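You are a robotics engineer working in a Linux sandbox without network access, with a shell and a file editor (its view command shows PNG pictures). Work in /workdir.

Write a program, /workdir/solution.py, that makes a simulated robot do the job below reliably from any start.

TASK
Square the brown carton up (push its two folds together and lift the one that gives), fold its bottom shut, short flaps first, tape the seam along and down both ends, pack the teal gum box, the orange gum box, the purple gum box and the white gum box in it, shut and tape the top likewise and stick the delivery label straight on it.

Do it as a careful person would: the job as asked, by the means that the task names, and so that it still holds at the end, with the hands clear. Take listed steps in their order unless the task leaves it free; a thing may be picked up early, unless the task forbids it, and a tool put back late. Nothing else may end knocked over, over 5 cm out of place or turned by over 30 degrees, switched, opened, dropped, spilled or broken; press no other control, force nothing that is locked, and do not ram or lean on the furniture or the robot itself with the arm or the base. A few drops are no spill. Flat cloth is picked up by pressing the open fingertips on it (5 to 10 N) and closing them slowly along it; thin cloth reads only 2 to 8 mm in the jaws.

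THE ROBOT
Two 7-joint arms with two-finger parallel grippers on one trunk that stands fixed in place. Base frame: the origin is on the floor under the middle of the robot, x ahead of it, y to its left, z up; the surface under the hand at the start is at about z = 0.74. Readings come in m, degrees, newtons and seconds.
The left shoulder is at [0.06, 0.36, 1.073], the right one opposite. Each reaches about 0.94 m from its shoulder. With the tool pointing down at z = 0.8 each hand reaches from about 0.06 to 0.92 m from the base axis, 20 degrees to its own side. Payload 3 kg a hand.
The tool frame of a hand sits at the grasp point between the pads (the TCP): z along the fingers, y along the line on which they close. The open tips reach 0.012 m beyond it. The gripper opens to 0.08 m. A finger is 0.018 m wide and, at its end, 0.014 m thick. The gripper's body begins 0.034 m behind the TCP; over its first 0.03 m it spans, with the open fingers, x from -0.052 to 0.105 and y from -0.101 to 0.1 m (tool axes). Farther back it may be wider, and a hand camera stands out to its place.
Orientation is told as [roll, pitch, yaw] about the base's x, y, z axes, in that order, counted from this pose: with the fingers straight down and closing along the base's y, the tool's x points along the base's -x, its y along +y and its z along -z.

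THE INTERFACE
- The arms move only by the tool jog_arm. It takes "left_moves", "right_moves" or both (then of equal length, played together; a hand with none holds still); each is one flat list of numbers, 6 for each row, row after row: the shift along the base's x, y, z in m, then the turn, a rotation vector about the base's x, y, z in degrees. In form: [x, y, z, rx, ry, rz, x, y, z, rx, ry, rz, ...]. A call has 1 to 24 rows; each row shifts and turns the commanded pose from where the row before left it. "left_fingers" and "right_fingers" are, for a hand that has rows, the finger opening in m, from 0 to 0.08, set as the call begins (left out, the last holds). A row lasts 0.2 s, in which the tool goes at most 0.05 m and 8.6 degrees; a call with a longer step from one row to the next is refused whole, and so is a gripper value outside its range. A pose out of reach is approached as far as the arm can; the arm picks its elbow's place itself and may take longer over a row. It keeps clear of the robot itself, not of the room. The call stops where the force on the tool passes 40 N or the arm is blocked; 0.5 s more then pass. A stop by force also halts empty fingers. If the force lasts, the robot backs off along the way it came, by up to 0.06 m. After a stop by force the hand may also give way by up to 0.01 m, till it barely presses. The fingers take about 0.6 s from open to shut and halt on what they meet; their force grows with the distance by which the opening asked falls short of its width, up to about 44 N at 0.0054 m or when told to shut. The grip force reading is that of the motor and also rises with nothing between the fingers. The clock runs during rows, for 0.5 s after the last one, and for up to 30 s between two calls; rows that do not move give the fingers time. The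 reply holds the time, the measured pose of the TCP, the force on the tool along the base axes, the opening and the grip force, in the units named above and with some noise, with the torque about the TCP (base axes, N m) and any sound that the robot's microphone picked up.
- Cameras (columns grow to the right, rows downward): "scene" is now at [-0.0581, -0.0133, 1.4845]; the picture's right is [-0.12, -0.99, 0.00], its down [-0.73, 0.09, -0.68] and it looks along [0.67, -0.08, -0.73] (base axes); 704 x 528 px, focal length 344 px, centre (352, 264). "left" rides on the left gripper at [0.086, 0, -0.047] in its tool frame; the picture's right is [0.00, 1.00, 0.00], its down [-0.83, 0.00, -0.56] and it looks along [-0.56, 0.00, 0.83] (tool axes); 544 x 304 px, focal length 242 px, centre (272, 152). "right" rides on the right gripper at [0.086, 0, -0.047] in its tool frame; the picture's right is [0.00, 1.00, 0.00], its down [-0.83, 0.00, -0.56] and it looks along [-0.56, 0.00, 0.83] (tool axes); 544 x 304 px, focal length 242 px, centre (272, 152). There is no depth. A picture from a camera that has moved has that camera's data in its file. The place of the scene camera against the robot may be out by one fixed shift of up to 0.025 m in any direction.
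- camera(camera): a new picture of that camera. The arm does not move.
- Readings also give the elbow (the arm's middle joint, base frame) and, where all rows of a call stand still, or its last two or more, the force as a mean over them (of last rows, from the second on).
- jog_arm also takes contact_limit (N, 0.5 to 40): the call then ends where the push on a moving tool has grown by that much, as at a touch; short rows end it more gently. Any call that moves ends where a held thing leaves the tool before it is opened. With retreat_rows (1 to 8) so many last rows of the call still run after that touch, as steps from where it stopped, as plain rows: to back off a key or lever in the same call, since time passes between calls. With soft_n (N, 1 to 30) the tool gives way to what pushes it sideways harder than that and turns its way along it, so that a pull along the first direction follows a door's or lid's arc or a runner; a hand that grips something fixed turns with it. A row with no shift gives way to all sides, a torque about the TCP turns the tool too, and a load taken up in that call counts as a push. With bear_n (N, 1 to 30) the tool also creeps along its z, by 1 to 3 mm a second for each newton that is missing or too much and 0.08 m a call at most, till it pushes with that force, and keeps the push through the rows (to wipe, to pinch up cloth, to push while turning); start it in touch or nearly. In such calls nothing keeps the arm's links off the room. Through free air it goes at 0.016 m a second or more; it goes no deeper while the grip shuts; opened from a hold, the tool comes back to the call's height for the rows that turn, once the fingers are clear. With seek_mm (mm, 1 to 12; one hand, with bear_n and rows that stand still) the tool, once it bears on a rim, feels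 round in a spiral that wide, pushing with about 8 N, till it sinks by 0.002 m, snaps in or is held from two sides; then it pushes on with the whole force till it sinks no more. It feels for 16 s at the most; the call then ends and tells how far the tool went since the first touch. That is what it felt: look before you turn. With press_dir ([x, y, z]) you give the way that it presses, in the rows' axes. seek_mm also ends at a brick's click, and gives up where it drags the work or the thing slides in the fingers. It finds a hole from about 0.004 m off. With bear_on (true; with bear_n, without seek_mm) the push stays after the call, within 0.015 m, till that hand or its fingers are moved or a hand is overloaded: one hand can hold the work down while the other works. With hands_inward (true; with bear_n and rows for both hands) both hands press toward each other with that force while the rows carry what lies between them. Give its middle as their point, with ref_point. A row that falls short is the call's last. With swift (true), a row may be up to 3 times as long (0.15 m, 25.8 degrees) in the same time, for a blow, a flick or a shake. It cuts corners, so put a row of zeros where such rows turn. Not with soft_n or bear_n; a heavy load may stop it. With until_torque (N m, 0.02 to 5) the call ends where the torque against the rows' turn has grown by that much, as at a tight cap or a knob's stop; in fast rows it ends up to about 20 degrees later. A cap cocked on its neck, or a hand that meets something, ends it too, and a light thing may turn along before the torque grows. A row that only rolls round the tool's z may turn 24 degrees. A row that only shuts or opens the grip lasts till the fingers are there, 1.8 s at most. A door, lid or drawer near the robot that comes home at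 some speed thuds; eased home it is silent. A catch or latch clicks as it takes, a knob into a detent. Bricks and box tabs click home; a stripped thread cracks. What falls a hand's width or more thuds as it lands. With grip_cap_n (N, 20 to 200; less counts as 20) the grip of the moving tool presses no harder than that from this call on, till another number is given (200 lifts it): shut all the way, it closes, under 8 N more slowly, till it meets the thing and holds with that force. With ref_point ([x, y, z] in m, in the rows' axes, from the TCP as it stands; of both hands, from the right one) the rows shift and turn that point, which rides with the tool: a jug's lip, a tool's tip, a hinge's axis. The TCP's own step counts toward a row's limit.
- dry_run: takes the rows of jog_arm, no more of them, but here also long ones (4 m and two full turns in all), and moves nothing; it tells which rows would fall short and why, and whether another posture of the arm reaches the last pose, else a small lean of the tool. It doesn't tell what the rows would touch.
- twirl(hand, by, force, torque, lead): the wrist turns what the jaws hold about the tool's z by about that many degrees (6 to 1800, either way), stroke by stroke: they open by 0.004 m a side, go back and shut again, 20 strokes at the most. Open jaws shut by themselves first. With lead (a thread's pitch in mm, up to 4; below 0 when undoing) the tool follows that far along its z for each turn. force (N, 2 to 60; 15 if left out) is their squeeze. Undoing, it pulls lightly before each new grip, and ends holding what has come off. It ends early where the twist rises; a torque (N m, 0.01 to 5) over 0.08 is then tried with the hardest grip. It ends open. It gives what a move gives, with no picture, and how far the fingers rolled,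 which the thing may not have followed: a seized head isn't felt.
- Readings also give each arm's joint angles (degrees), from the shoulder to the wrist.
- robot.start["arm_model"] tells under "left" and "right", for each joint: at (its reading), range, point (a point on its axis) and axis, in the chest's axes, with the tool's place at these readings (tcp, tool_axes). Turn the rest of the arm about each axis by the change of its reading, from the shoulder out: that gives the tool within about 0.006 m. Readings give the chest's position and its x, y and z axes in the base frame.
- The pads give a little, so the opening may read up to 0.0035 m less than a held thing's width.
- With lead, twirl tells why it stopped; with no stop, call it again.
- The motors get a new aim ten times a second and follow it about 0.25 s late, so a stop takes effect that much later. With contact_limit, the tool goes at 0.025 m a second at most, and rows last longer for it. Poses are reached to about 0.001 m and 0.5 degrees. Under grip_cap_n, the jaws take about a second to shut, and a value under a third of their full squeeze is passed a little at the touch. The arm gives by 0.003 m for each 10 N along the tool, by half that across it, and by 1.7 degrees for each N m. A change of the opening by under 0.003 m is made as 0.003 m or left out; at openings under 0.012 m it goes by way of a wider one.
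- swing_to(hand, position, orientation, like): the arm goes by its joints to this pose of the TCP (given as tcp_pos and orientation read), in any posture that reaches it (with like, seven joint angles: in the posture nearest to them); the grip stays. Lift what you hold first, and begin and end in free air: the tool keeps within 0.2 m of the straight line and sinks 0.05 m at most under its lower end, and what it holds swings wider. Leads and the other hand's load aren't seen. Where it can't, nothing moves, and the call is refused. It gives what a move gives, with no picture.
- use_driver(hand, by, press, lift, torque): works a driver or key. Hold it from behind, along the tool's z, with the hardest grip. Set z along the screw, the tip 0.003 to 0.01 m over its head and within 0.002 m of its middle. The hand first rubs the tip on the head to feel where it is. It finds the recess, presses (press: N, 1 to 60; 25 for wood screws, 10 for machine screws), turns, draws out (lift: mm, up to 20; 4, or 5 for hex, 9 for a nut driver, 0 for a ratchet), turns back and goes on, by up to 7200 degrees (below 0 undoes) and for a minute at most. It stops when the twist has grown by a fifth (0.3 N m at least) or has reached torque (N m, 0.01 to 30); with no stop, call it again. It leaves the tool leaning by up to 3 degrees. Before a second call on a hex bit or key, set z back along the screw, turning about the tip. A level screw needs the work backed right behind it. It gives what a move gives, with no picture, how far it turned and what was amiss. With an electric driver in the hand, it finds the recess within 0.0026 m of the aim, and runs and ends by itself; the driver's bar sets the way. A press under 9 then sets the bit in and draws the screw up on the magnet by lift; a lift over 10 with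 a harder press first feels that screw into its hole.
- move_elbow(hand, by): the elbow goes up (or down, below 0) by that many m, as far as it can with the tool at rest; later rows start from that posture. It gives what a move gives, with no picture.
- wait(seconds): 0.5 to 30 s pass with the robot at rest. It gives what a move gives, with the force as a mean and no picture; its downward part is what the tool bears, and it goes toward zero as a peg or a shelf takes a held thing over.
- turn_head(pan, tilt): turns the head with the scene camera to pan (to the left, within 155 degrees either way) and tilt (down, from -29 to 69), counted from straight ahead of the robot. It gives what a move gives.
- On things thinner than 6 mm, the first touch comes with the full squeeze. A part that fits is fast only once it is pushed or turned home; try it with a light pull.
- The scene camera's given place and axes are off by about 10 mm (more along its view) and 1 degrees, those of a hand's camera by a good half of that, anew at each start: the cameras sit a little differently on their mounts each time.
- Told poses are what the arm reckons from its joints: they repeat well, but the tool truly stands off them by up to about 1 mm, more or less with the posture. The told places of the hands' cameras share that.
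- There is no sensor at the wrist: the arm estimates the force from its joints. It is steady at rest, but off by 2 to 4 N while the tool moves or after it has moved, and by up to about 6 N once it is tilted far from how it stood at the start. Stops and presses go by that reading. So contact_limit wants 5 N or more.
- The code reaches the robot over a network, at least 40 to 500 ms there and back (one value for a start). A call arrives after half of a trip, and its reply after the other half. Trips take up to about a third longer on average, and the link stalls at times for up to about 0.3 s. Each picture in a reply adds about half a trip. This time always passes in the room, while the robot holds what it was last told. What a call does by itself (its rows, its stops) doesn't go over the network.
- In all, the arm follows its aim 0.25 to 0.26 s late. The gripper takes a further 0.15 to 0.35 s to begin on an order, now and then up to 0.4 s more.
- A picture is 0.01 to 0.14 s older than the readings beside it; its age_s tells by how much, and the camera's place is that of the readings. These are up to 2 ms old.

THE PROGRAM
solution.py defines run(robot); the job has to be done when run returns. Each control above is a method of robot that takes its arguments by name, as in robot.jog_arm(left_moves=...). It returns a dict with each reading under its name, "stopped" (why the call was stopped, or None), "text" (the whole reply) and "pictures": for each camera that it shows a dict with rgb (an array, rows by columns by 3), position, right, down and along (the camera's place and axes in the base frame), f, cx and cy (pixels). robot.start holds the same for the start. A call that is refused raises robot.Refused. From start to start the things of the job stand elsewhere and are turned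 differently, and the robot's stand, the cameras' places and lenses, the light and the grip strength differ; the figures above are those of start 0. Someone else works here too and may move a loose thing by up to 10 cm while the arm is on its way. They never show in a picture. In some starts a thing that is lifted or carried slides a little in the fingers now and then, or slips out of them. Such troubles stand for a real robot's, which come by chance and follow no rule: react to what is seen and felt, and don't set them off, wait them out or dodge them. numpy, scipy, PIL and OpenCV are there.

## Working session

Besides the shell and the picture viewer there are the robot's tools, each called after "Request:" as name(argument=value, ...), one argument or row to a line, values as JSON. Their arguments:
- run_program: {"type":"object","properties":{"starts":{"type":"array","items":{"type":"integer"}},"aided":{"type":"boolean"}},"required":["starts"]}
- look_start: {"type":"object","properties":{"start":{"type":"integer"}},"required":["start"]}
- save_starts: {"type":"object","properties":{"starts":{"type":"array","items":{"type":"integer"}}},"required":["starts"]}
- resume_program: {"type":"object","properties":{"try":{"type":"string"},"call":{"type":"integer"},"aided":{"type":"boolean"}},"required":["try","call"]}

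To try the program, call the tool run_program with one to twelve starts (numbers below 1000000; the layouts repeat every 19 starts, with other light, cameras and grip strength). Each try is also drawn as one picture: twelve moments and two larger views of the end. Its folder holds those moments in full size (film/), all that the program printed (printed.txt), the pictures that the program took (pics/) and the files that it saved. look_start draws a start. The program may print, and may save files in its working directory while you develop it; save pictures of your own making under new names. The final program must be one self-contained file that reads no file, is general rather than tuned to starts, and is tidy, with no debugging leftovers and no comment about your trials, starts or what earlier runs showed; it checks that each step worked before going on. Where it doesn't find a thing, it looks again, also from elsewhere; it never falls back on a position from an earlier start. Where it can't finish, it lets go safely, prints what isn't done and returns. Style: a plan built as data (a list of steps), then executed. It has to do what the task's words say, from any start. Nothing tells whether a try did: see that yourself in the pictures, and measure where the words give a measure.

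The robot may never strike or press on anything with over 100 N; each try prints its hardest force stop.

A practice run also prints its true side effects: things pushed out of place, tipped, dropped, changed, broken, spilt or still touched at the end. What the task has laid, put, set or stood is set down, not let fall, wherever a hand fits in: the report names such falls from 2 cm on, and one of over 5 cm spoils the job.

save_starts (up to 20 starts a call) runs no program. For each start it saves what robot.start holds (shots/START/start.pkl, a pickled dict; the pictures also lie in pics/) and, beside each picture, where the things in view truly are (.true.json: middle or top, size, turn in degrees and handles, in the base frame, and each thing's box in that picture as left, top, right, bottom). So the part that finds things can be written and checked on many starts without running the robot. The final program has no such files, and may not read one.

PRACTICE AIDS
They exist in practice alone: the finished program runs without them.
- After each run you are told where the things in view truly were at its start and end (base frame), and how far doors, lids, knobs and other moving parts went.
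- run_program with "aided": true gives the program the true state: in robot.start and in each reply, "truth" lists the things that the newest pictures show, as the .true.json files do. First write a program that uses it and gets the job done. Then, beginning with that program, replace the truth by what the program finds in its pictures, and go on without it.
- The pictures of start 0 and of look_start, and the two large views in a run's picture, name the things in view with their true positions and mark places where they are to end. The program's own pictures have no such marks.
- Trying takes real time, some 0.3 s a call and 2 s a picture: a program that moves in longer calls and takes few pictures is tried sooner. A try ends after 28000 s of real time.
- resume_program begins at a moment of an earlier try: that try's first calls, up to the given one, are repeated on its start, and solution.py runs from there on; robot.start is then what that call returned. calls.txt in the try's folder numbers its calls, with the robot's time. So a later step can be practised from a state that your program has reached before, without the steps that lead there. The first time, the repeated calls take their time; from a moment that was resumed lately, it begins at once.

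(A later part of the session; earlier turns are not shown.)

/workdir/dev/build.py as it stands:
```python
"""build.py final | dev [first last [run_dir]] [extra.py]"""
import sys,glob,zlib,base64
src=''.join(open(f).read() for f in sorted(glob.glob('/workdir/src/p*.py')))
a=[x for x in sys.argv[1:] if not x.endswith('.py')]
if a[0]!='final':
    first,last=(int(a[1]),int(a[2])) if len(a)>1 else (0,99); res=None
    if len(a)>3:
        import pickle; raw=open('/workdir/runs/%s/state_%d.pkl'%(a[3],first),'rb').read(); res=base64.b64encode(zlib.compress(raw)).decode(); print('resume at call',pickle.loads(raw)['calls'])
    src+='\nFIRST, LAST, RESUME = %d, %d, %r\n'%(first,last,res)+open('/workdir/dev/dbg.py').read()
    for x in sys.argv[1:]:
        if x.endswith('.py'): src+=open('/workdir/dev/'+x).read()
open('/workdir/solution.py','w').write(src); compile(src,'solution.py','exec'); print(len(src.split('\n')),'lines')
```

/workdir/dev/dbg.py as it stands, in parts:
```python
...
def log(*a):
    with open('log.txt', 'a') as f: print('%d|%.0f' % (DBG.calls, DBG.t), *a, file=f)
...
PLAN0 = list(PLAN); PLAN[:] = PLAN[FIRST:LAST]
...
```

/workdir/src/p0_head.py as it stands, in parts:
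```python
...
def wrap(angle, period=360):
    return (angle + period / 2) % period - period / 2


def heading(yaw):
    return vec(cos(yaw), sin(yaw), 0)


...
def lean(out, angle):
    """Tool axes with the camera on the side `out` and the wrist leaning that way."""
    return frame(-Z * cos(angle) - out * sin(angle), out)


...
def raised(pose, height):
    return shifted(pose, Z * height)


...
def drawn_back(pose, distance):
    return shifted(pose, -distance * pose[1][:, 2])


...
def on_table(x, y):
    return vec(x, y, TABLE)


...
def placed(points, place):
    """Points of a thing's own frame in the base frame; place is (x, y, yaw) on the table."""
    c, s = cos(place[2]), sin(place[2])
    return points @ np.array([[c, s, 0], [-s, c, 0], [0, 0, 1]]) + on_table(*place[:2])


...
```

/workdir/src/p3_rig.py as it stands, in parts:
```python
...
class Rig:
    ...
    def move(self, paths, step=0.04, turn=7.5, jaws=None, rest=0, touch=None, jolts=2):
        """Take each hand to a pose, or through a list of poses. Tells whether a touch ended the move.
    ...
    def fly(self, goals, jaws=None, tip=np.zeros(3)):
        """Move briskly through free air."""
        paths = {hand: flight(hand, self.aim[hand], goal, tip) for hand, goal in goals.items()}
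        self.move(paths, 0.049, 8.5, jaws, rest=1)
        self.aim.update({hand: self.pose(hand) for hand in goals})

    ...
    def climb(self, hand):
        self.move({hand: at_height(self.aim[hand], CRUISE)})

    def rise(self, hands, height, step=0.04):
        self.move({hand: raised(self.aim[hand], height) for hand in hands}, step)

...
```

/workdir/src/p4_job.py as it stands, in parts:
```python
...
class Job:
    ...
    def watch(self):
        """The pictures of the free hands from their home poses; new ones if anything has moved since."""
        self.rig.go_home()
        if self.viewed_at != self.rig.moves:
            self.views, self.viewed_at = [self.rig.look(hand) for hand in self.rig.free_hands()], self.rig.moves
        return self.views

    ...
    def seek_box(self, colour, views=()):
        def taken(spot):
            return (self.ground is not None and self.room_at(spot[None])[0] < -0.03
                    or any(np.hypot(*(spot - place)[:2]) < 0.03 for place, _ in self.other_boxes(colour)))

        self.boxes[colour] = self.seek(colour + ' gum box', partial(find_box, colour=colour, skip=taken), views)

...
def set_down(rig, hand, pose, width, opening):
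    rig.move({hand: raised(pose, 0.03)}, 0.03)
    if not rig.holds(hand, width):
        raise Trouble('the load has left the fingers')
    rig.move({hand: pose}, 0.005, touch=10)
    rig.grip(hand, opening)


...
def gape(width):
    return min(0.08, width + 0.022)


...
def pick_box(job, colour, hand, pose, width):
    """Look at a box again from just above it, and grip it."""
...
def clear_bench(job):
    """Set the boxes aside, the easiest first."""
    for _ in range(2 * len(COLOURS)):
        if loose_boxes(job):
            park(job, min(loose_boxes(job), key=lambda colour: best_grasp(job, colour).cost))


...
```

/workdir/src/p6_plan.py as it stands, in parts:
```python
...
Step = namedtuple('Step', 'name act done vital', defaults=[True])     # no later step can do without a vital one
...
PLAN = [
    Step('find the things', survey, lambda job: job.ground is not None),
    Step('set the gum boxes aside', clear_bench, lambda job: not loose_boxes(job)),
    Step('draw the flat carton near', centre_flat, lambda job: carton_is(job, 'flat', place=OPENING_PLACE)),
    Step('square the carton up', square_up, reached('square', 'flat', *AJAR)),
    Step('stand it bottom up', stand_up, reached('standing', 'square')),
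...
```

```bash
cd /workdir/runs; for s in 21 23; do grep -E "GUN|TROUBLE|stop|!" 058_start$s/log.txt | cut -c1-150; awk '$1>=20' 058_start$s/trace.txt | sed -E 's/\| l .* \| r/r/' | cut -c1-90 | sed -n '3,12p;19,32p'; done
```

```text
15|13 GUN home [0.579, -0.56, 0.769] 5.0 0 away False
36|80 GUN 0 [0.578, -0.56, 0.769] 5.0 0 away False
50|113   stop: stopped in row 16 (right hand): the force on the tool changed by as much as was asked; the
58|129 GUN 1 [0.575, -0.564, 0.769] 4.0 0 away False
22 52 jog r [612, -358, 929] F[-1, 2, 1] T[-0.4, -0.3, -0.6] w21.8 g21 j6=94
23 53 jog r [611, -357, 987] F[0, 0, -5] T[0.0, -0.5, -0.4] w21.8 g22 j6=97
24 55 jog r [543, -299, 1008] F[-1, 1, -6] T[-0.0, -0.5, -0.5] w21.8 g21 j6=103
25 56 jog r [543, -299, 1080] F[0, 1, -6] T[0.0, -0.4, -0.5] w21.8 g21 j6=105
26 59 jog r [610, -356, 1080] F[-1, -1, -5] T[0.0, -0.4, -0.5] w21.8 g21 j6=101
27 64 jog r [610, -356, 963] F[0, 0, -4] T[-0.0, -0.4, -0.4] w21.8 g21 j6=95
28 66 jog r [611, -356, 929] F[0, 0, -2] T[-0.0, -0.3, -0.4] w21.8 g21 j6=93
29 72 jog r [522, -476, 786] F[-2, 0, -4] T[-0.0, 0.1, -0.0] w21.8 g21 j6=25
30 74 jog r [548, -580, 770] F[-2, 0, -5] T[-0.0, 0.1, -0.0] w21.8 g21 j6=21
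31 76 jog r [548, -580, 771] F[-1, 1, -1] T[-0.1, -0.1, -0.1] w60.1 g0 j6=21
42 96 jog r [596, -314, 918] F[0, 2, 2] T[-0.5, -0.5, -0.4] w21.8 g21 j6=86
43 98 jog r [610, -357, 928] F[-2, 3, 4] T[-0.5, -0.1, -0.6] w21.8 g21 j6=94
44 99 jog r [610, -357, 987] F[0, 0, -5] T[-0.0, -0.4, -0.4] w21.8 g21 j6=97
45 101 jog r [543, -299, 1008] F[-1, 0, -5] T[-0.1, -0.4, -0.5] w21.8 g21 j6=103
46 103 jog r [542, -299, 1008] F[0, 0, -2] T[-0.1, -0.4, -0.5] w28.5 g6 j6=103
47 105 jog r [542, -299, 1007] F[-1, -1, -1] T[-0.3, -0.2, -0.6] w28.1 g21 j6=103
48 107 jog r [543, -299, 1080] F[0, 0, -4] T[-0.2, -0.4, -0.5] w22.2 g21 j6=106
49 109 jog r [610, -357, 1080] F[0, 0, -5] T[0.1, -0.4, -0.4] w21.8 g20 j6=101
50 113 jog r [610, -357, 1012] F[1, 1, -5] T[0.1, -0.3, -0.4] w21.8 g20 j6=97
51 118 jog r [436, -368, 829] F[0, 1, -1] T[-0.4, -0.2, 0.0] w21.8 g20 j6=33
52 122 jog r [461, -590, 770] F[-1, -2, 4] T[0.0, -0.1, -0.1] w21.8 g20 j6=14
53 124 jog r [461, -589, 770] F[0, -1, 1] T[0.2, -0.0, -0.2] w60.1 g0 j6=14
54 126 jog r [460, -588, 1040] F[0, -1, 0] T[0.1, -0.1, -0.1] w60.1 g0 j6=54
55 129 jog r [537, -582, 1039] F[-1, 3, -2] T[-0.2, -0.1, -0.2] w60.1 g0 j6=56
15|13 GUN home [0.695, -0.444, 0.769] 9.0 0 away False
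36|78 GUN 0 [0.696, -0.446, 0.769] 9.0 0 away False
50|108   stop: stopped in row 17 (right hand): the force on the tool changed by as much as was asked; the
58|123 GUN 1 [0.701, -0.446, 0.769] 9.0 0 away False
22 50 jog r [610, -357, 928] F[0, 4, -8] T[0.4, 0.5, 0.2] w21.8 g40 j6=95
23 51 jog r [610, -357, 987] F[0, 2, -10] T[0.6, 0.6, 0.5] w21.8 g40 j6=98
24 53 jog r [558, -299, 1007] F[0, 3, -8] T[0.5, 0.6, 0.4] w21.8 g40 j6=104
25 55 jog r [557, -299, 1081] F[1, 2, -11] T[0.5, 0.9, 0.3] w21.8 g40 j6=107
26 57 jog r [610, -357, 1080] F[0, 3, -9] T[0.5, 0.6, 0.0] w21.8 g41 j6=102
27 62 jog r [611, -358, 963] F[1, 2, -7] T[0.6, 0.6, 0.5] w21.8 g40 j6=97
28 64 jog r [610, -358, 929] F[1, 1, -7] T[0.5, 0.6, 0.6] w21.8 g40 j6=95
29 70 jog r [625, -418, 780] F[1, 1, -8] T[-0.2, 0.3, 0.1] w21.8 g40 j6=30
30 71 jog r [668, -468, 770] F[0, 0, -6] T[-0.4, 0.1, 0.0] w21.8 g40 j6=30
31 73 jog r [668, -467, 770] F[-1, 1, -2] T[-0.2, -0.2, 0.0] w59.9 g0 j6=30
42 93 jog r [603, -325, 922] F[2, 1, -8] T[0.4, 0.6, 0.5] w21.8 g40 j6=90
43 94 jog r [610, -356, 927] F[1, 1, -7] T[0.5, 0.6, 0.4] w21.8 g40 j6=95
44 95 jog r [610, -356, 987] F[0, 1, -8] T[0.5, 0.6, 0.4] w21.8 g40 j6=97
45 97 jog r [558, -299, 1008] F[-1, 2, -8] T[0.4, 0.7, 0.2] w21.8 g40 j6=104
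46 98 jog r [557, -299, 1007] F[1, 2, -4] T[0.3, 0.7, 0.3] w27.6 g3 j6=104
47 100 jog r [557, -299, 1007] F[-1, 1, -4] T[0.5, 1.2, 0.4] w26.9 g41 j6=104
48 102 jog r [557, -298, 1080] F[0, 2, -8] T[0.7, 0.8, 0.5] w21.8 g40 j6=106
49 104 jog r [609, -357, 1079] F[-1, 0, -10] T[0.8, 0.6, 0.3] w21.8 g40 j6=102
50 108 jog r [610, -356, 1007] F[0, 2, -9] T[0.6, 0.6, 0.3] w21.8 g40 j6=98
51 114 jog r [506, -339, 812] F[0, -1, -3] T[-0.3, -0.2, 0.1] w21.8 g40 j6=31
52 116 jog r [585, -481, 768] F[0, 0, -2] T[-0.1, -0.2, 0.2] w21.8 g40 j6=21
53 119 jog r [585, -481, 768] F[0, 0, -2] T[-0.1, -0.2, 0.1] w59.9 g0 j6=21
54 121 jog r [586, -482, 1040] F[0, 0, -1] T[-0.0, 0.0, 0.0] w59.9 g0 j6=56
55 123 jog r [656, -469, 1040] F[0, 2, -4] T[-0.3, -0.1, 0.1] w59.9 g0 j6=60
```

```bash
cd /workdir/dev; cat > x11.py <<'EOF'
def act(job):
    rig = job.rig; DONE.append(1)
    clear_bench(job)
    for colour, quarter, spot, yaw in (('white', 0, on_table(0.6, 0.2), 70), ('orange', 1, on_table(0.5, 0.12), 150)):
        place, size = job.boxes[colour]
        h = wrap(place[2] + 90 * quarter + 45, 180) - 45 - 180
        pose = placed(Z * 0.025, place), lean(-heading(h), 30)
        width = size[1 - quarter]
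        pick_box(job, colour, 'left', pose, width)
        rig.rise(['left'], 0.12)
        end = spot + Z * (0.035, 0.0225)[quarter], lean(-heading(yaw - 220), -53)
        rig.fly({'left': raised(end, 0.12)}); set_down(rig, 'left', end, width, gape(width)); rig.move({'left': drawn_back(rig.aim['left'], 0.08)}, 0.02); rig.climb('left')
        job.seek_box(colour)
    log('TIPPED', {c: b[1] for c, b in job.boxes.items()})
    clear_bench(job)
    job.watch()
DONE = []
PLAN[:] = [PLAN0[0], Step('x', act, lambda job: bool(DONE)), PLAN0[1]]; PLAN0.append(PLAN[1])
EOF
python3 build.py dev x11.py
```

```text
1854 lines
```

Request:
run_program(
  starts=[23,30],
  aided=true,
)

```text
start 23: the program ran to its end; ended at 298 s after 158 calls; force stops 0; side effects: none; picture: runs/059_start23/film.png
truly, at the start (base frame, m): brown carton middle [0.622, -0.095, 0.742], turned -106.0 degrees; teal gum box middle [0.517, 0.109, 0.758], turned 154.0 degrees; brown carton inside top [0.581, -0.084, 0.806], turned -106.0 degrees; orange gum box middle [0.675, 0.205, 0.758], turned -84.0 degrees; purple gum box middle [0.789, 0.27, 0.758], turned -179.0 degrees; white gum box middle [0.729, 0.065, 0.758], turned -96.0 degrees; delivery label middle [0.799, 0.151, 0.815], turned -91.0 degrees; brown carton back wall middle [0.587, -0.215, 0.75], turned to 178.0 degrees (shut 90.0, open 0.0); brown carton back bottom flap middle [0.51, -0.193, 0.75], turned to 0.0 degrees (shut 90.0, open 0.0); brown carton back top flap middle [0.664, -0.238, 0.75], turned to 0.0 degrees (shut 90.0, open 0.0); brown carton front bottom flap middle [0.545, -0.073, 0.742], turned to 0.0 degrees (shut 90.0, open 0.0); brown carton left wall middle [0.631, -0.064, 0.748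], turned to 2.0 degrees (shut 90.0, open 0.0); brown carton left bottom flap middle [0.558, -0.043, 0.748], turned to 0.0 degrees (shut 90.0, open 0.0); brown carton front top flap middle [0.699, -0.118, 0.742], turned to 0.0 degrees (shut 90.0, open 0.0); brown carton left top flap middle [0.704, -0.085, 0.748], turned to 0.0 degrees (shut 90.0, open 0.0); white lead middle [0.641, 0.38, 0.743]
truly, at the end (base frame, m): 
truly, parts that move: brown carton back wall turns from 90 (shut) to 0 (open) degrees: 178 at the start, 178 to 178 on the way, 178 at the end; brown carton back bottom flap turns from 90 (shut) to 0 (open) degrees: 0 at the start, 0 to 0 on the way, 0 at the end; brown carton back top flap turns from 90 (shut) to 0 (open) degrees: 0 at the start, 0 to 0 on the way, 0 at the end; brown carton front bottom flap turns from 90 (shut) to 0 (open) degrees: 0 at the start, 0 to 0 on the way, 0 at the end; brown carton left wall turns from 90 (shut) to 0 (open) degrees: 2 at the start, 2 to 2 on the way, 2 at the end; brown carton left bottom flap turns from 90 (shut) to 0 (open) degrees: 0 at the start, 0 to 0 on the way, 0 at the end; brown carton front top flap turns from 90 (shut) to 0 (open) degrees: 0 at the start, 0 to 0 on the way, 0 at the end; brown carton left top flap turns from 90 (shut) to 0 (open) degrees: 0 at the start, 0 to 0 on the way, 0 at the end
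The carton is packed, taped and labelled.

start 30: the program ran to its end; ended at 315 s after 141 calls; force stops 0; side effects: none; picture: runs/059_start30/film.png
truly, at the start (base frame, m): brown carton middle [0.75, -0.124, 0.742], turned -123.0 degrees; teal gum box middle [0.616, 0.138, 0.758], turned -108.0 degrees; brown carton inside top [0.714, -0.101, 0.806], turned -123.0 degrees; orange gum box middle [0.725, 0.163, 0.758], turned -61.0 degrees; purple gum box middle [0.61, 0.052, 0.758], turned -125.0 degrees; white gum box middle [0.766, 0.068, 0.758], turned -142.0 degrees; delivery label middle [0.859, 0.079, 0.815], turned -96.0 degrees; brown carton right bottom flap middle [0.601, -0.215, 0.744], turned to -0.0 degrees (shut 90.0, open 0.0); brown carton back bottom flap middle [0.615, -0.186, 0.75], turned to 0.0 degrees (shut 90.0, open 0.0); brown carton back wall middle [0.682, -0.229, 0.75], turned to 178.0 degrees (shut 90.0, open 0.0); white lead middle [0.691, 0.28, 0.743]; brown carton back top flap middle [0.75, -0.272, 0.75], turned to 0.0 degrees (shut 90.0, open 0.0); brown carton front bottom flap middle [0.682, -0.081, 0.742], turned to 0.0 degrees (shut 90.0, open 0.0); white plug middle [0.809, 0.232, 0.746], turned -90.0 degrees; brown carton left bottom flap middle [0.703, -0.055, 0.748], turned to 0.0 degrees (shut 90.0, open 0.0); white plug middle [0.809, 0.328, 0.746], turned -90.0 degrees
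truly, at the end (base frame, m): 
truly, parts that move: brown carton right bottom flap turns from 90 (shut) to 0 (open) degrees: -0 at the start, -0 to -0 on the way, -0 at the end; brown carton back bottom flap turns from 90 (shut) to 0 (open) degrees: 0 at the start, 0 to 0 on the way, 0 at the end; brown carton back wall turns from 90 (shut) to 0 (open) degrees: 178 at the start, 178 to 178 on the way, 178 at the end; brown carton back top flap turns from 90 (shut) to 0 (open) degrees: 0 at the start, 0 to 0 on the way, 0 at the end; brown carton front bottom flap turns from 90 (shut) to 0 (open) degrees: 0 at the start, 0 to 0 on the way, 0 at the end; brown carton left bottom flap turns from 90 (shut) to 0 (open) degrees: 0 at the start, 0 to 0 on the way, 0 at the end; brown carton right wall turns from 90 (shut) to 0 (open) degrees: 2 at the start, 2 to 2 on the way, 2 at the end; brown carton left wall turns from 90 (shut) to 0 (open) degrees: 2 at the start, 2 to 2 on the way, 2 at the end
The carton is packed, taped and labelled.
```

```bash
cd /workdir/runs; for s in 23 30; do sed -n '/ x$/,$p' 059_start$s/log.txt | grep -v "label\|gun\|sight" | cut -c1-190; done
```

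```text
13|13 == 23 x
72|138    moved purple gum box [-78.   0.   0.] -> [0.711, 0.27, 0.758] -178.0 0
74|141    seek purple gum box [710, 268, -88] err [-1.  -1.9  0.3] tilt 0 SCAN 
98|184   stop: stopped in row 6 (left hand): the force on the tool changed by as much as was asked; the c
107|201    seek white gum box [603, 200, -61] err [-0.7 -1.5 -0.8] tilt 90 SCAN (0.045, 0.036, 0.07)
117|223   stop: stopped in row 7 (left hand): the force on the tool changed by as much as was asked; the c
124|235    moved orange gum box [  38. -464.    4.] -> [0.498, 0.126, 0.762] -160.0 90
126|238    seek orange gum box [499, 125, 20] err [ 1.  -0.9  0.4] tilt 90 SCAN (0.07, 0.036, 0.045)
126|238 TIPPED {'teal': (0.07, 0.045, 0.036), 'orange': (0.07, 0.036, 0.045), 'purple': (0.07, 0.045, 0.036), 'white': (0.045, 0.036, 0.07)}
136|258   stop: stopped in row 6 (left hand): the force on the tool changed by as much as was asked; the c
150|286   stop: stopped in row 7 (left hand): the force on the tool changed by as much as was asked; the c
158|298 == 1 set the gum boxes aside
158|298 END cpu 21
158|298     teal gum box {'centre': [0.461, 0.489, 0.758], 'yaw': -180.0, 'tilt': 0, 'foot_top_z': [0.74, 0.776]}
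158|298     orange gum box {'centre': [0.498, 0.126, 0.762], 'yaw': -160.0, 'tilt': 90, 'foot_top_z': [0.74, 0.785]}
158|298     purple gum box {'centre': [0.46, 0.289, 0.758], 'yaw': 180.0, 'tilt': 0, 'foot_top_z': [0.74, 0.776]}
158|298     white gum box {'centre': [0.604, 0.202, 0.775], 'yaw': 120.0, 'tilt': 90, 'foot_top_z': [0.74, 0.81]}
13|17 == 23 x
79|177   stop: stopped in row 6 (left hand): the force on the tool changed by as much as was asked; the c
89|198    seek white gum box [601, 202, -62] err [-1.4 -0.1 -1.5] tilt 90 SCAN (0.045, 0.036, 0.07)
99|223   stop: stopped in row 6 (left hand): the force on the tool changed by as much as was asked; the c
106|238    moved orange gum box [  38. -263.    4.] -> [0.498, 0.126, 0.762] 20.0 90
108|242    seek orange gum box [498, 128, 19] err [ 0.1  1.7 -0.9] tilt 90 SCAN (0.07, 0.036, 0.045)
108|242 TIPPED {'teal': (0.07, 0.045, 0.036), 'orange': (0.07, 0.036, 0.045), 'purple': (0.07, 0.045, 0.036), 'white': (0.045, 0.036, 0.07)}
119|268   stop: stopped in row 6 (left hand): the force on the tool changed by as much as was asked; the c
141|313 == 1 set the gum boxes aside
141|313 END cpu 21
141|313     teal gum box {'centre': [0.46, 0.49, 0.758], 'yaw': 180.0, 'tilt': 0, 'foot_top_z': [0.74, 0.776]}
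141|313     orange gum box {'centre': [0.498, 0.126, 0.762], 'yaw': 20.0, 'tilt': 90, 'foot_top_z': [0.74, 0.785]}
141|313     purple gum box {'centre': [0.46, 0.589, 0.758], 'yaw': -180.0, 'tilt': 0, 'foot_top_z': [0.74, 0.776]}
141|313     white gum box {'centre': [0.602, 0.202, 0.775], 'yaw': 120.0, 'tilt': 90, 'foot_top_z': [0.74, 0.81]}
```

```bash
cd /workdir; ls; ls src dev; wc -l src/*
```

```text
__pycache__
dev
pics
runs
shots
solution.py
src
src_v1
start0
v
dev:
G
L
S
a.py
base.py
build.py
c1.py
c2.py
c3.py
c4.py
c5.py
c6.py
c7.py
c8.py
c9.py
cal.pkl
cutpatch.py
dbg.py
e1.py
e10.py
e11.py
e12.py
e2.py
e3.py
e4.py
e5.py
e6.py
e7.py
e8.py
e9.py
e_tmp.py
ed.py
fake.py
g1.py
g10.py
g11.py
g12.py
g2.py
g3.py
g4.py
g5.py
g6.py
g7.py
g8.py
g9.py
geo.py
kin.py
lay.py
mont.py
o1.py
o2.py
o2.py.tmp
o3.py
o4.py
o5.py
off.py
q1.py
q2.py
q3.py
q4.py
q5.py
q6.py
r10.py
r11.py
r12.py
r13.py
r14.py
r15.py
r16.py
r17.py
r18.py
r19.py
r20.py
r21.py
r22.py
r23.py
r24.py
r25.py
r26.py
r27.py
r28.py
r29.py
r8.py
r9.py
s1.py
s2.py
s3.py
s4.py
s5.py
s6.py
sv.py
t1.py
t2.py
t3.py
t4.py
t5.py
t6.py
t7.py
t8.py
vv.py
x1.py
x10.py
x11.py
x3.py
x4.py
x5.py
x6.py
x7.py
x8.py
x9.py

src:
p0_head.py
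p1_view.py
p2_models.py
p3_rig.py
p4_job.py
p5_steps.py
p6_plan.py
  135 src/p0_head.py
  214 src/p1_view.py
  207 src/p2_models.py
  204 src/p3_rig.py
  332 src/p4_job.py
  564 src/p5_steps.py
   61 src/p6_plan.py
 1717 total
```

```bash
cd /workdir; cat src/p0_head.py src/p1_view.py
```

```text
"""Make up a carton, pack four gum boxes in it, tape it and label it."""
import re
from collections import namedtuple
from contextlib import suppress
from functools import partial
from itertools import combinations, product
from operator import itemgetter

import cv2
import numpy as np
from scipy import ndimage
from scipy.optimize import least_squares, minimize
from scipy.spatial.transform import Rotation

TABLE = 0.74
X, Y, Z = np.eye(3)
HANDS = ('left', 'right')
SIDE = {'left': 1, 'right': -1}
OTHER = {'left': 'right', 'right': 'left'}


class Trouble(Exception):
    """A step did not have the effect that it should have."""


# ---------------------------------------------------------------- geometry
# A pose is a pair (point, axes). Angles are in degrees, lengths in m.

def vec(*values):
    return np.array(values, float)


def unit(v):
    return np.asarray(v, float) / np.linalg.norm(v)


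def cos(angle):
    return np.cos(np.radians(angle))


def sin(angle):
    return np.sin(np.radians(angle))


def wrap(angle, period=360):
    return (angle + period / 2) % period - period / 2


def heading(yaw):
    return vec(cos(yaw), sin(yaw), 0)


def bearing(v):
    return np.degrees(np.arctan2(v[1], v[0]))


def rot(axis, angle):
    return Rotation.from_rotvec(unit(axis) * angle, degrees=True).as_matrix()


def frame(z, x):
    z = unit(z)
    x = unit(x - z * (x @ z))
    return np.column_stack([x, np.cross(z, x), z])


def down(yaw):
    """Tool axes with the fingers straight down and the camera looking along yaw."""
    return frame(-Z, -heading(yaw))


def lean(out, angle):
    """Tool axes with the camera on the side `out` and the wrist leaning that way."""
    return frame(-Z * cos(angle) - out * sin(angle), out)


def at(point, axes, x=0.0, y=0.0, z=0.012):
    """The pose that brings the tool's point (x, y, z), a fingertip by default, to `point`."""
    return point - axes @ vec(x, y, z), axes


def shifted(pose, by):
    return pose[0] + by, pose[1]


def raised(pose, height):
    return shifted(pose, Z * height)


def at_height(pose, height):
    return vec(*pose[0][:2], TABLE + height), pose[1]


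def drawn_back(pose, distance):
    return shifted(pose, -distance * pose[1][:, 2])


def turned(pose, pivot, turn, new_pivot):
    return new_pivot + turn @ (pose[0] - pivot), turn @ pose[1]


def stepped(pose, rows):
    """The poses to which rows of shifts and turns lead."""
    poses = []
    for row in rows:
        pose = pose[0] + row[:3], Rotation.from_rotvec(row[3:], degrees=True).as_matrix() @ pose[1]
        poses.append(pose)
    return poses


def on_table(x, y):
    return vec(x, y, TABLE)


def corners(xs, ys, zs):
    return np.array(list(product(xs, ys, zs)), float)


def placed(points, place):
    """Points of a thing's own frame in the base frame; place is (x, y, yaw) on the table."""
    c, s = cos(place[2]), sin(place[2])
    return points @ np.array([[c, s, 0], [-s, c, 0], [0, 0, 1]]) + on_table(*place[:2])


def unplaced(points, place):
    return (points - on_table(*place[:2])) @ rot(Z, place[2])


def bearings(place):
    """The middle of a place, the direction along it and the direction to the left of that."""
    return on_table(*place[:2]), heading(place[2]), heading(place[2] + 90)


def close_to(place, other, distance, angle):
    return np.hypot(*(place[:2] - other[:2])) < distance and abs(wrap(place[2] - other[2])) < angle


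# ---------------------------------------------------------------- pictures

CELL = 0.004
GRID = np.stack(np.meshgrid(np.arange(0.2, 1.05, CELL), np.arange(-0.8, 0.8, CELL), TABLE, indexing='ij'), -1)[:, :, 0]


def colour_masks(rgb, clear):
    """Sort the pixels by colour, taken against the bench and carton, which fill most of a picture."""
    light = np.log(cv2.GaussianBlur(rgb.astype(np.float32), (0, 0), 1) + 8)
    red, blue = light[..., 0] - light[..., 1], light[..., 2] - light[..., 1]
    brown = (clear > 0) & (red > 0.08) & (blue < -0.15)
    brown = brown if brown.mean() > 0.1 else clear > 0
    red, blue, level = (a - np.median(a[brown]) for a in (red, blue, light.mean(2)))
    grey = (blue > 0.18) & (abs(red + 0.24) < 0.2)
    masks = {'teal': (red < -0.55) & (blue < 0.45), 'orange': blue < -0.48, 'purple': (blue > 0.7) & (red > 0.15),
             'white': grey & (level > 0.15), 'dark': grey & (level < -0.1), 'foreign': (blue > 0.18) | (abs(red) > 0.4),
             'red': (red + 1.5 * blue.clip(0, 0.3) > 0.45) & (blue < 0.6), 'tape': (blue < -0.14) & (red > 0.05)}
    return {name: mask * clear for name, mask in masks.items()}


class View:
    """One picture of a hand camera, with the maps of edge directions that shapes are laid on."""

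    def __init__(self, picture, hand, tool, opening, mount):
        self.hand = hand
        self.rgb = np.asarray(picture['rgb'], np.uint8)
        self.f = picture['f']
        self.middle = vec(picture['cx'] - 0.5, picture['cy'] - 0.5)
        told = np.column_stack([picture[k] for k in ('right', 'down', 'along')])
        self.told = np.asarray(picture['position'], float), Rotation.from_matrix(told).as_matrix()
        self.correct(mount)
        self.clear = np.ones(self.rgb.shape[:2], np.float32)
        for side in (1, -1):
            finger = np.vstack([corners((-0.012, 0.012), (-0.002, 0.018), (0.014,)),
                                corners((-0.014, 0.014), (-0.002, 0.032), (-0.025,))])
            finger = (finger + Y * opening / 2) * (1, side, 1) @ tool[1].T + tool[0]
            cv2.fillConvexPoly(self.clear, cv2.convexHull(np.int32(self.pixels(finger))), 0)
        self.colours = colour_masks(self.rgb, self.clear)
        light = cv2.GaussianBlur(np.log(self.rgb.astype(np.float32) + 25), (0, 0), 0.8)
        gx, gy = cv2.Sobel(light, cv2.CV_32F, 1, 0), cv2.Sobel(light, cv2.CV_32F, 0, 1)
        tensor = np.dstack([(gx * gx - gy * gy).sum(2), (2 * gx * gy).sum(2), (gx * gx + gy * gy).sum(2)])
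        grain = np.median(tensor[..., 2])
        broad, sharp = (cv2.GaussianBlur(tensor, (0, 0), blur) for blur in (1.2, 0.7))
        broad = broad[..., :2] / (broad[..., 2:] + 3 * grain) * self.clear[..., None]
        sharp = sharp[..., :2] / np.sqrt(sharp[..., 2:] + 3 * grain) * self.clear[..., None]
        self.edges = {'coarse': cv2.GaussianBlur(broad, (0, 0), 2.5), 'plain': broad,
                      'fine': sharp / (np.sqrt(grain) * 8 + np.linalg.norm(sharp, axis=2, keepdims=True))}

    def correct(self, mount):
        """Apply the shift and turn by which the camera sits off its told place."""
        eye, axes = self.told
        self.eye = eye + axes @ mount[:3]
        self.axes = axes @ Rotation.from_rotvec(mount[3:]).as_matrix()

    def pixels(self, points):
        local = (points - self.eye) @ self.axes
        return self.middle + self.f * local[..., :2] / np.maximum(local[..., 2:], 1e-3)

    def rays(self, pixels):
        local = np.column_stack([(pixels - self.middle) / self.f, np.ones(len(pixels))])
        return local @ self.axes.T / np.linalg.norm(local, axis=1, keepdims=True)

    def sample(self, image, points):
        """Values of an image at a 2D array of points; zero outside the picture."""
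        where = np.float32(self.pixels(points))
        return cv2.remap(image, where[..., 0], where[..., 1], cv2.INTER_LINEAR)

    def agreement(self, points, tangents, detail):
        """How well the picture's edges run along the tangents at these points, from -1 to 1."""
        found = self.sample(self.edges[detail], points)
        dx, dy = np.moveaxis(self.pixels(points + 0.001 * tangents) - self.pixels(points), -1, 0)
        return (found[..., 0] * (dy * dy - dx * dx) - found[..., 1] * 2 * dx * dy) / (dx * dx + dy * dy + 1e-9)


def share(views, colour, points):
    """For each point, the share of the views that show this colour there; nan where none sees it."""
    points = np.array(points, ndmin=3)
    seen = sum(view.sample(view.clear, points) for view in views)
    hits = sum(view.sample(view.colours[colour], points) for view in views)
    return np.where(seen > 0.5, hits / np.maximum(seen, 0.5), np.nan)


def coverage(views, colour, points):
    """How much of a patch shows this colour; zero if it is mostly out of sight."""
    found = share(views, colour, points)
    return np.nanmean(found) if np.isnan(found).mean() < 0.6 else 0.0


def blobs(views, colour, height, width):
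    """Middles of patches of about this width and colour that lie at this height, best first."""
    found = share(views, colour, GRID + Z * height)
    inner = ndimage.uniform_filter(np.nan_to_num(found), round(0.8 * width / CELL))
    outer = ndimage.uniform_filter(np.nan_to_num(found, nan=0.5), round(2.5 * width / CELL))
    score = ndimage.gaussian_filter(inner - outer, 2)
    peaks = (score == ndimage.maximum_filter(score, 15)) & (score > 0.15)
    return GRID[peaks][np.argsort(-score[peaks])]


def calibrate(views):
    """Find how each hand camera truly sits: lines of sight to one feature have to meet."""
    sift = cv2.SIFT_create(contrastThreshold=0.02)
    features = []
    for view in views:
        keys, marks = sift.detectAndCompute(cv2.cvtColor(view.rgb, cv2.COLOR_RGB2GRAY), np.uint8(view.clear))
        if len(keys) > 2:
            features.append((view, np.array([key.pt for key in keys]) - 0.25, marks))
    pairs = []
    for (a, in_a, marks_a), (b, in_b, marks_b) in combinations(features, 2):
        nearest = cv2.BFMatcher().knnMatch(marks_a, marks_b, k=2)
        good = [m for m, second in nearest if m.distance < 0.8 * second.distance]
        pairs.append((a, in_a[[m.queryIdx for m in good]], b, in_b[[m.trainIdx for m in good]]))
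    spread = vec(0.004, 0.004, 0.008, 0.008, 0.008, 0.008)

    def misses(guess):
        for view in views:
            view.correct(guess.reshape(2, 6)[HANDS.index(view.hand)] * spread)
        gaps, heights = [], []
        for a, in_a, b, in_b in pairs:
            ray_a, ray_b, base = a.rays(in_a), b.rays(in_b), b.eye - a.eye
            normal = np.cross(ray_a, ray_b)
            square = (normal ** 2).sum(1) + 1e-9
            reach = (np.cross(base, ray_b) * normal).sum(1) / square
            gaps.append(normal @ base / np.sqrt(square) * a.f / np.maximum(reach, 0.2))
            heights.append(a.eye[2] + reach * ray_a[:, 2] - TABLE)
        return np.concatenate(gaps), np.concatenate(heights)

    guess = np.zeros(12)
    for gate in (16, 4, 1.5):
        gaps, heights = misses(guess)
        keep = (abs(gaps) < gate) & (heights > -0.04) & (heights < 0.2)
        guess = least_squares(lambda g: np.r_[misses(g)[0][keep], 0.4 * g], guess,
                              loss='cauchy', f_scale=gate / 3).x
    misses(guess)
    return dict(zip(HANDS, guess.reshape(2, 6) * spread))


# ---------------------------------------------------------------- shapes

def panel(corner, a, b):
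    return np.array([corner, a, b], float)


def border(plate):
    o, a, b = plate
    return [(o, o + a), (o + a, o + a + b), (o + a + b, o + b), (o + b, o)]


def cuboid(xs, ys, zs):
    o, (a, b, c) = vec(xs[0], ys[0], zs[0]), np.diag([np.ptp(xs), np.ptp(ys), np.ptp(zs)])
    return [panel(o + c, a, b), panel(o, a, c), panel(o + b, a, c), panel(o, b, c), panel(o + a, b, c)]


def ring(x, y, z, radius):
    points = [vec(x, y, z) + radius * heading(a) for a in range(0, 361, 15)]
    return list(zip(points, points[1:]))


class Shape:
    """Opaque panels and the lines that a picture should show, in the thing's own frame."""

    def __init__(self, panels=(), lines=None, spacing=0.008):
        self.panels = np.array(panels).reshape(-1, 3, 3)
        if lines is None:
            lines = [line for plate in panels for line in border(plate)]
        points, tangents = [], []
        for a, b in {tuple(np.round(np.add(a, b), 4)): (np.array(a), np.array(b)) for a, b in lines}.values():
            count = max(1, round(np.linalg.norm(b - a) / spacing))
            points += [a + (b - a) * (i + 0.5) / count for i in range(count)]
            tangents += [unit(b - a)] * count
        self.points, self.tangents = np.array(points), np.array(tangents)

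    def seen_from(self, view, place):
        """Which of the points no panel hides."""
        sight = (view.eye - on_table(*place[:2])) @ rot(Z, place[2]) - self.points
        seen = np.ones(len(sight), bool)
        for o, a, b in self.panels:
            local = np.linalg.inv(np.column_stack([a, b, unit(np.cross(a, b))])).T
            start, way = (self.points - o) @ local, sight @ local
            share = -start[:, 2] / (way[:, 2] + 1e-12)
            hit = start[:, :2] + share[:, None] * way[:, :2]
            seen &= ~((share > 0.012) & (hit > -0.002).all(1) & (hit < 1.002).all(1))
        return seen

    def match(self, views, place, detail='plain', shifts=np.zeros((1, 3)), seen=None):
        """Mean agreement with the pictures at `place`, once for each shift from there."""
        total, count = 0, 0
        for view, mask in zip(views, seen or [self.seen_from(view, place) for view in views]):
            if mask.any():
                points = placed(self.points[mask], place) + shifts[:, None]
                total += view.agreement(points, self.tangents[mask] @ rot(Z, place[2]).T, detail).sum(1)
                count += view.sample(view.clear, points).sum(1).clip(0.6 * mask.sum())
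        return total / np.maximum(count, 1) + np.zeros(len(shifts))

    def refine(self, views, place):
        for detail in ('coarse', 'fine'):
            seen = [self.seen_from(view, place) for view in views]
            steps = np.vstack([np.zeros(3), np.diag([0.003, 0.003, 2])])
            place = minimize(lambda p: -self.match(views, p, detail, seen=seen)[0], place, method='Nelder-Mead',
                             options=dict(initial_simplex=place + steps, xatol=0.01, fatol=1e-4)).x
        return place

    def search(self, views, near, reach, turn, stride=0.008):
        """The best place within `reach` and `turn` of `near`, and its match."""
        grid = np.arange(-reach, reach + 1e-6, stride)
        shifts = corners(grid, grid, (0,))
        trials = []
        for yaw in near[2] + np.linspace(-turn, turn, int(turn / 2.5) + 1):
            scores = self.match(views, (*near[:2], yaw), 'coarse', shifts)
            trials.append((scores.max(), (*(near[:2] + shifts[scores.argmax(), :2]), yaw)))
        places = [self.refine(views, vec(*place)) for _, place in sorted(trials)[-3:]]
        scores = [self.match(views, place)[0] for place in places]
        return places[np.argmax(scores)], max(scores)
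```

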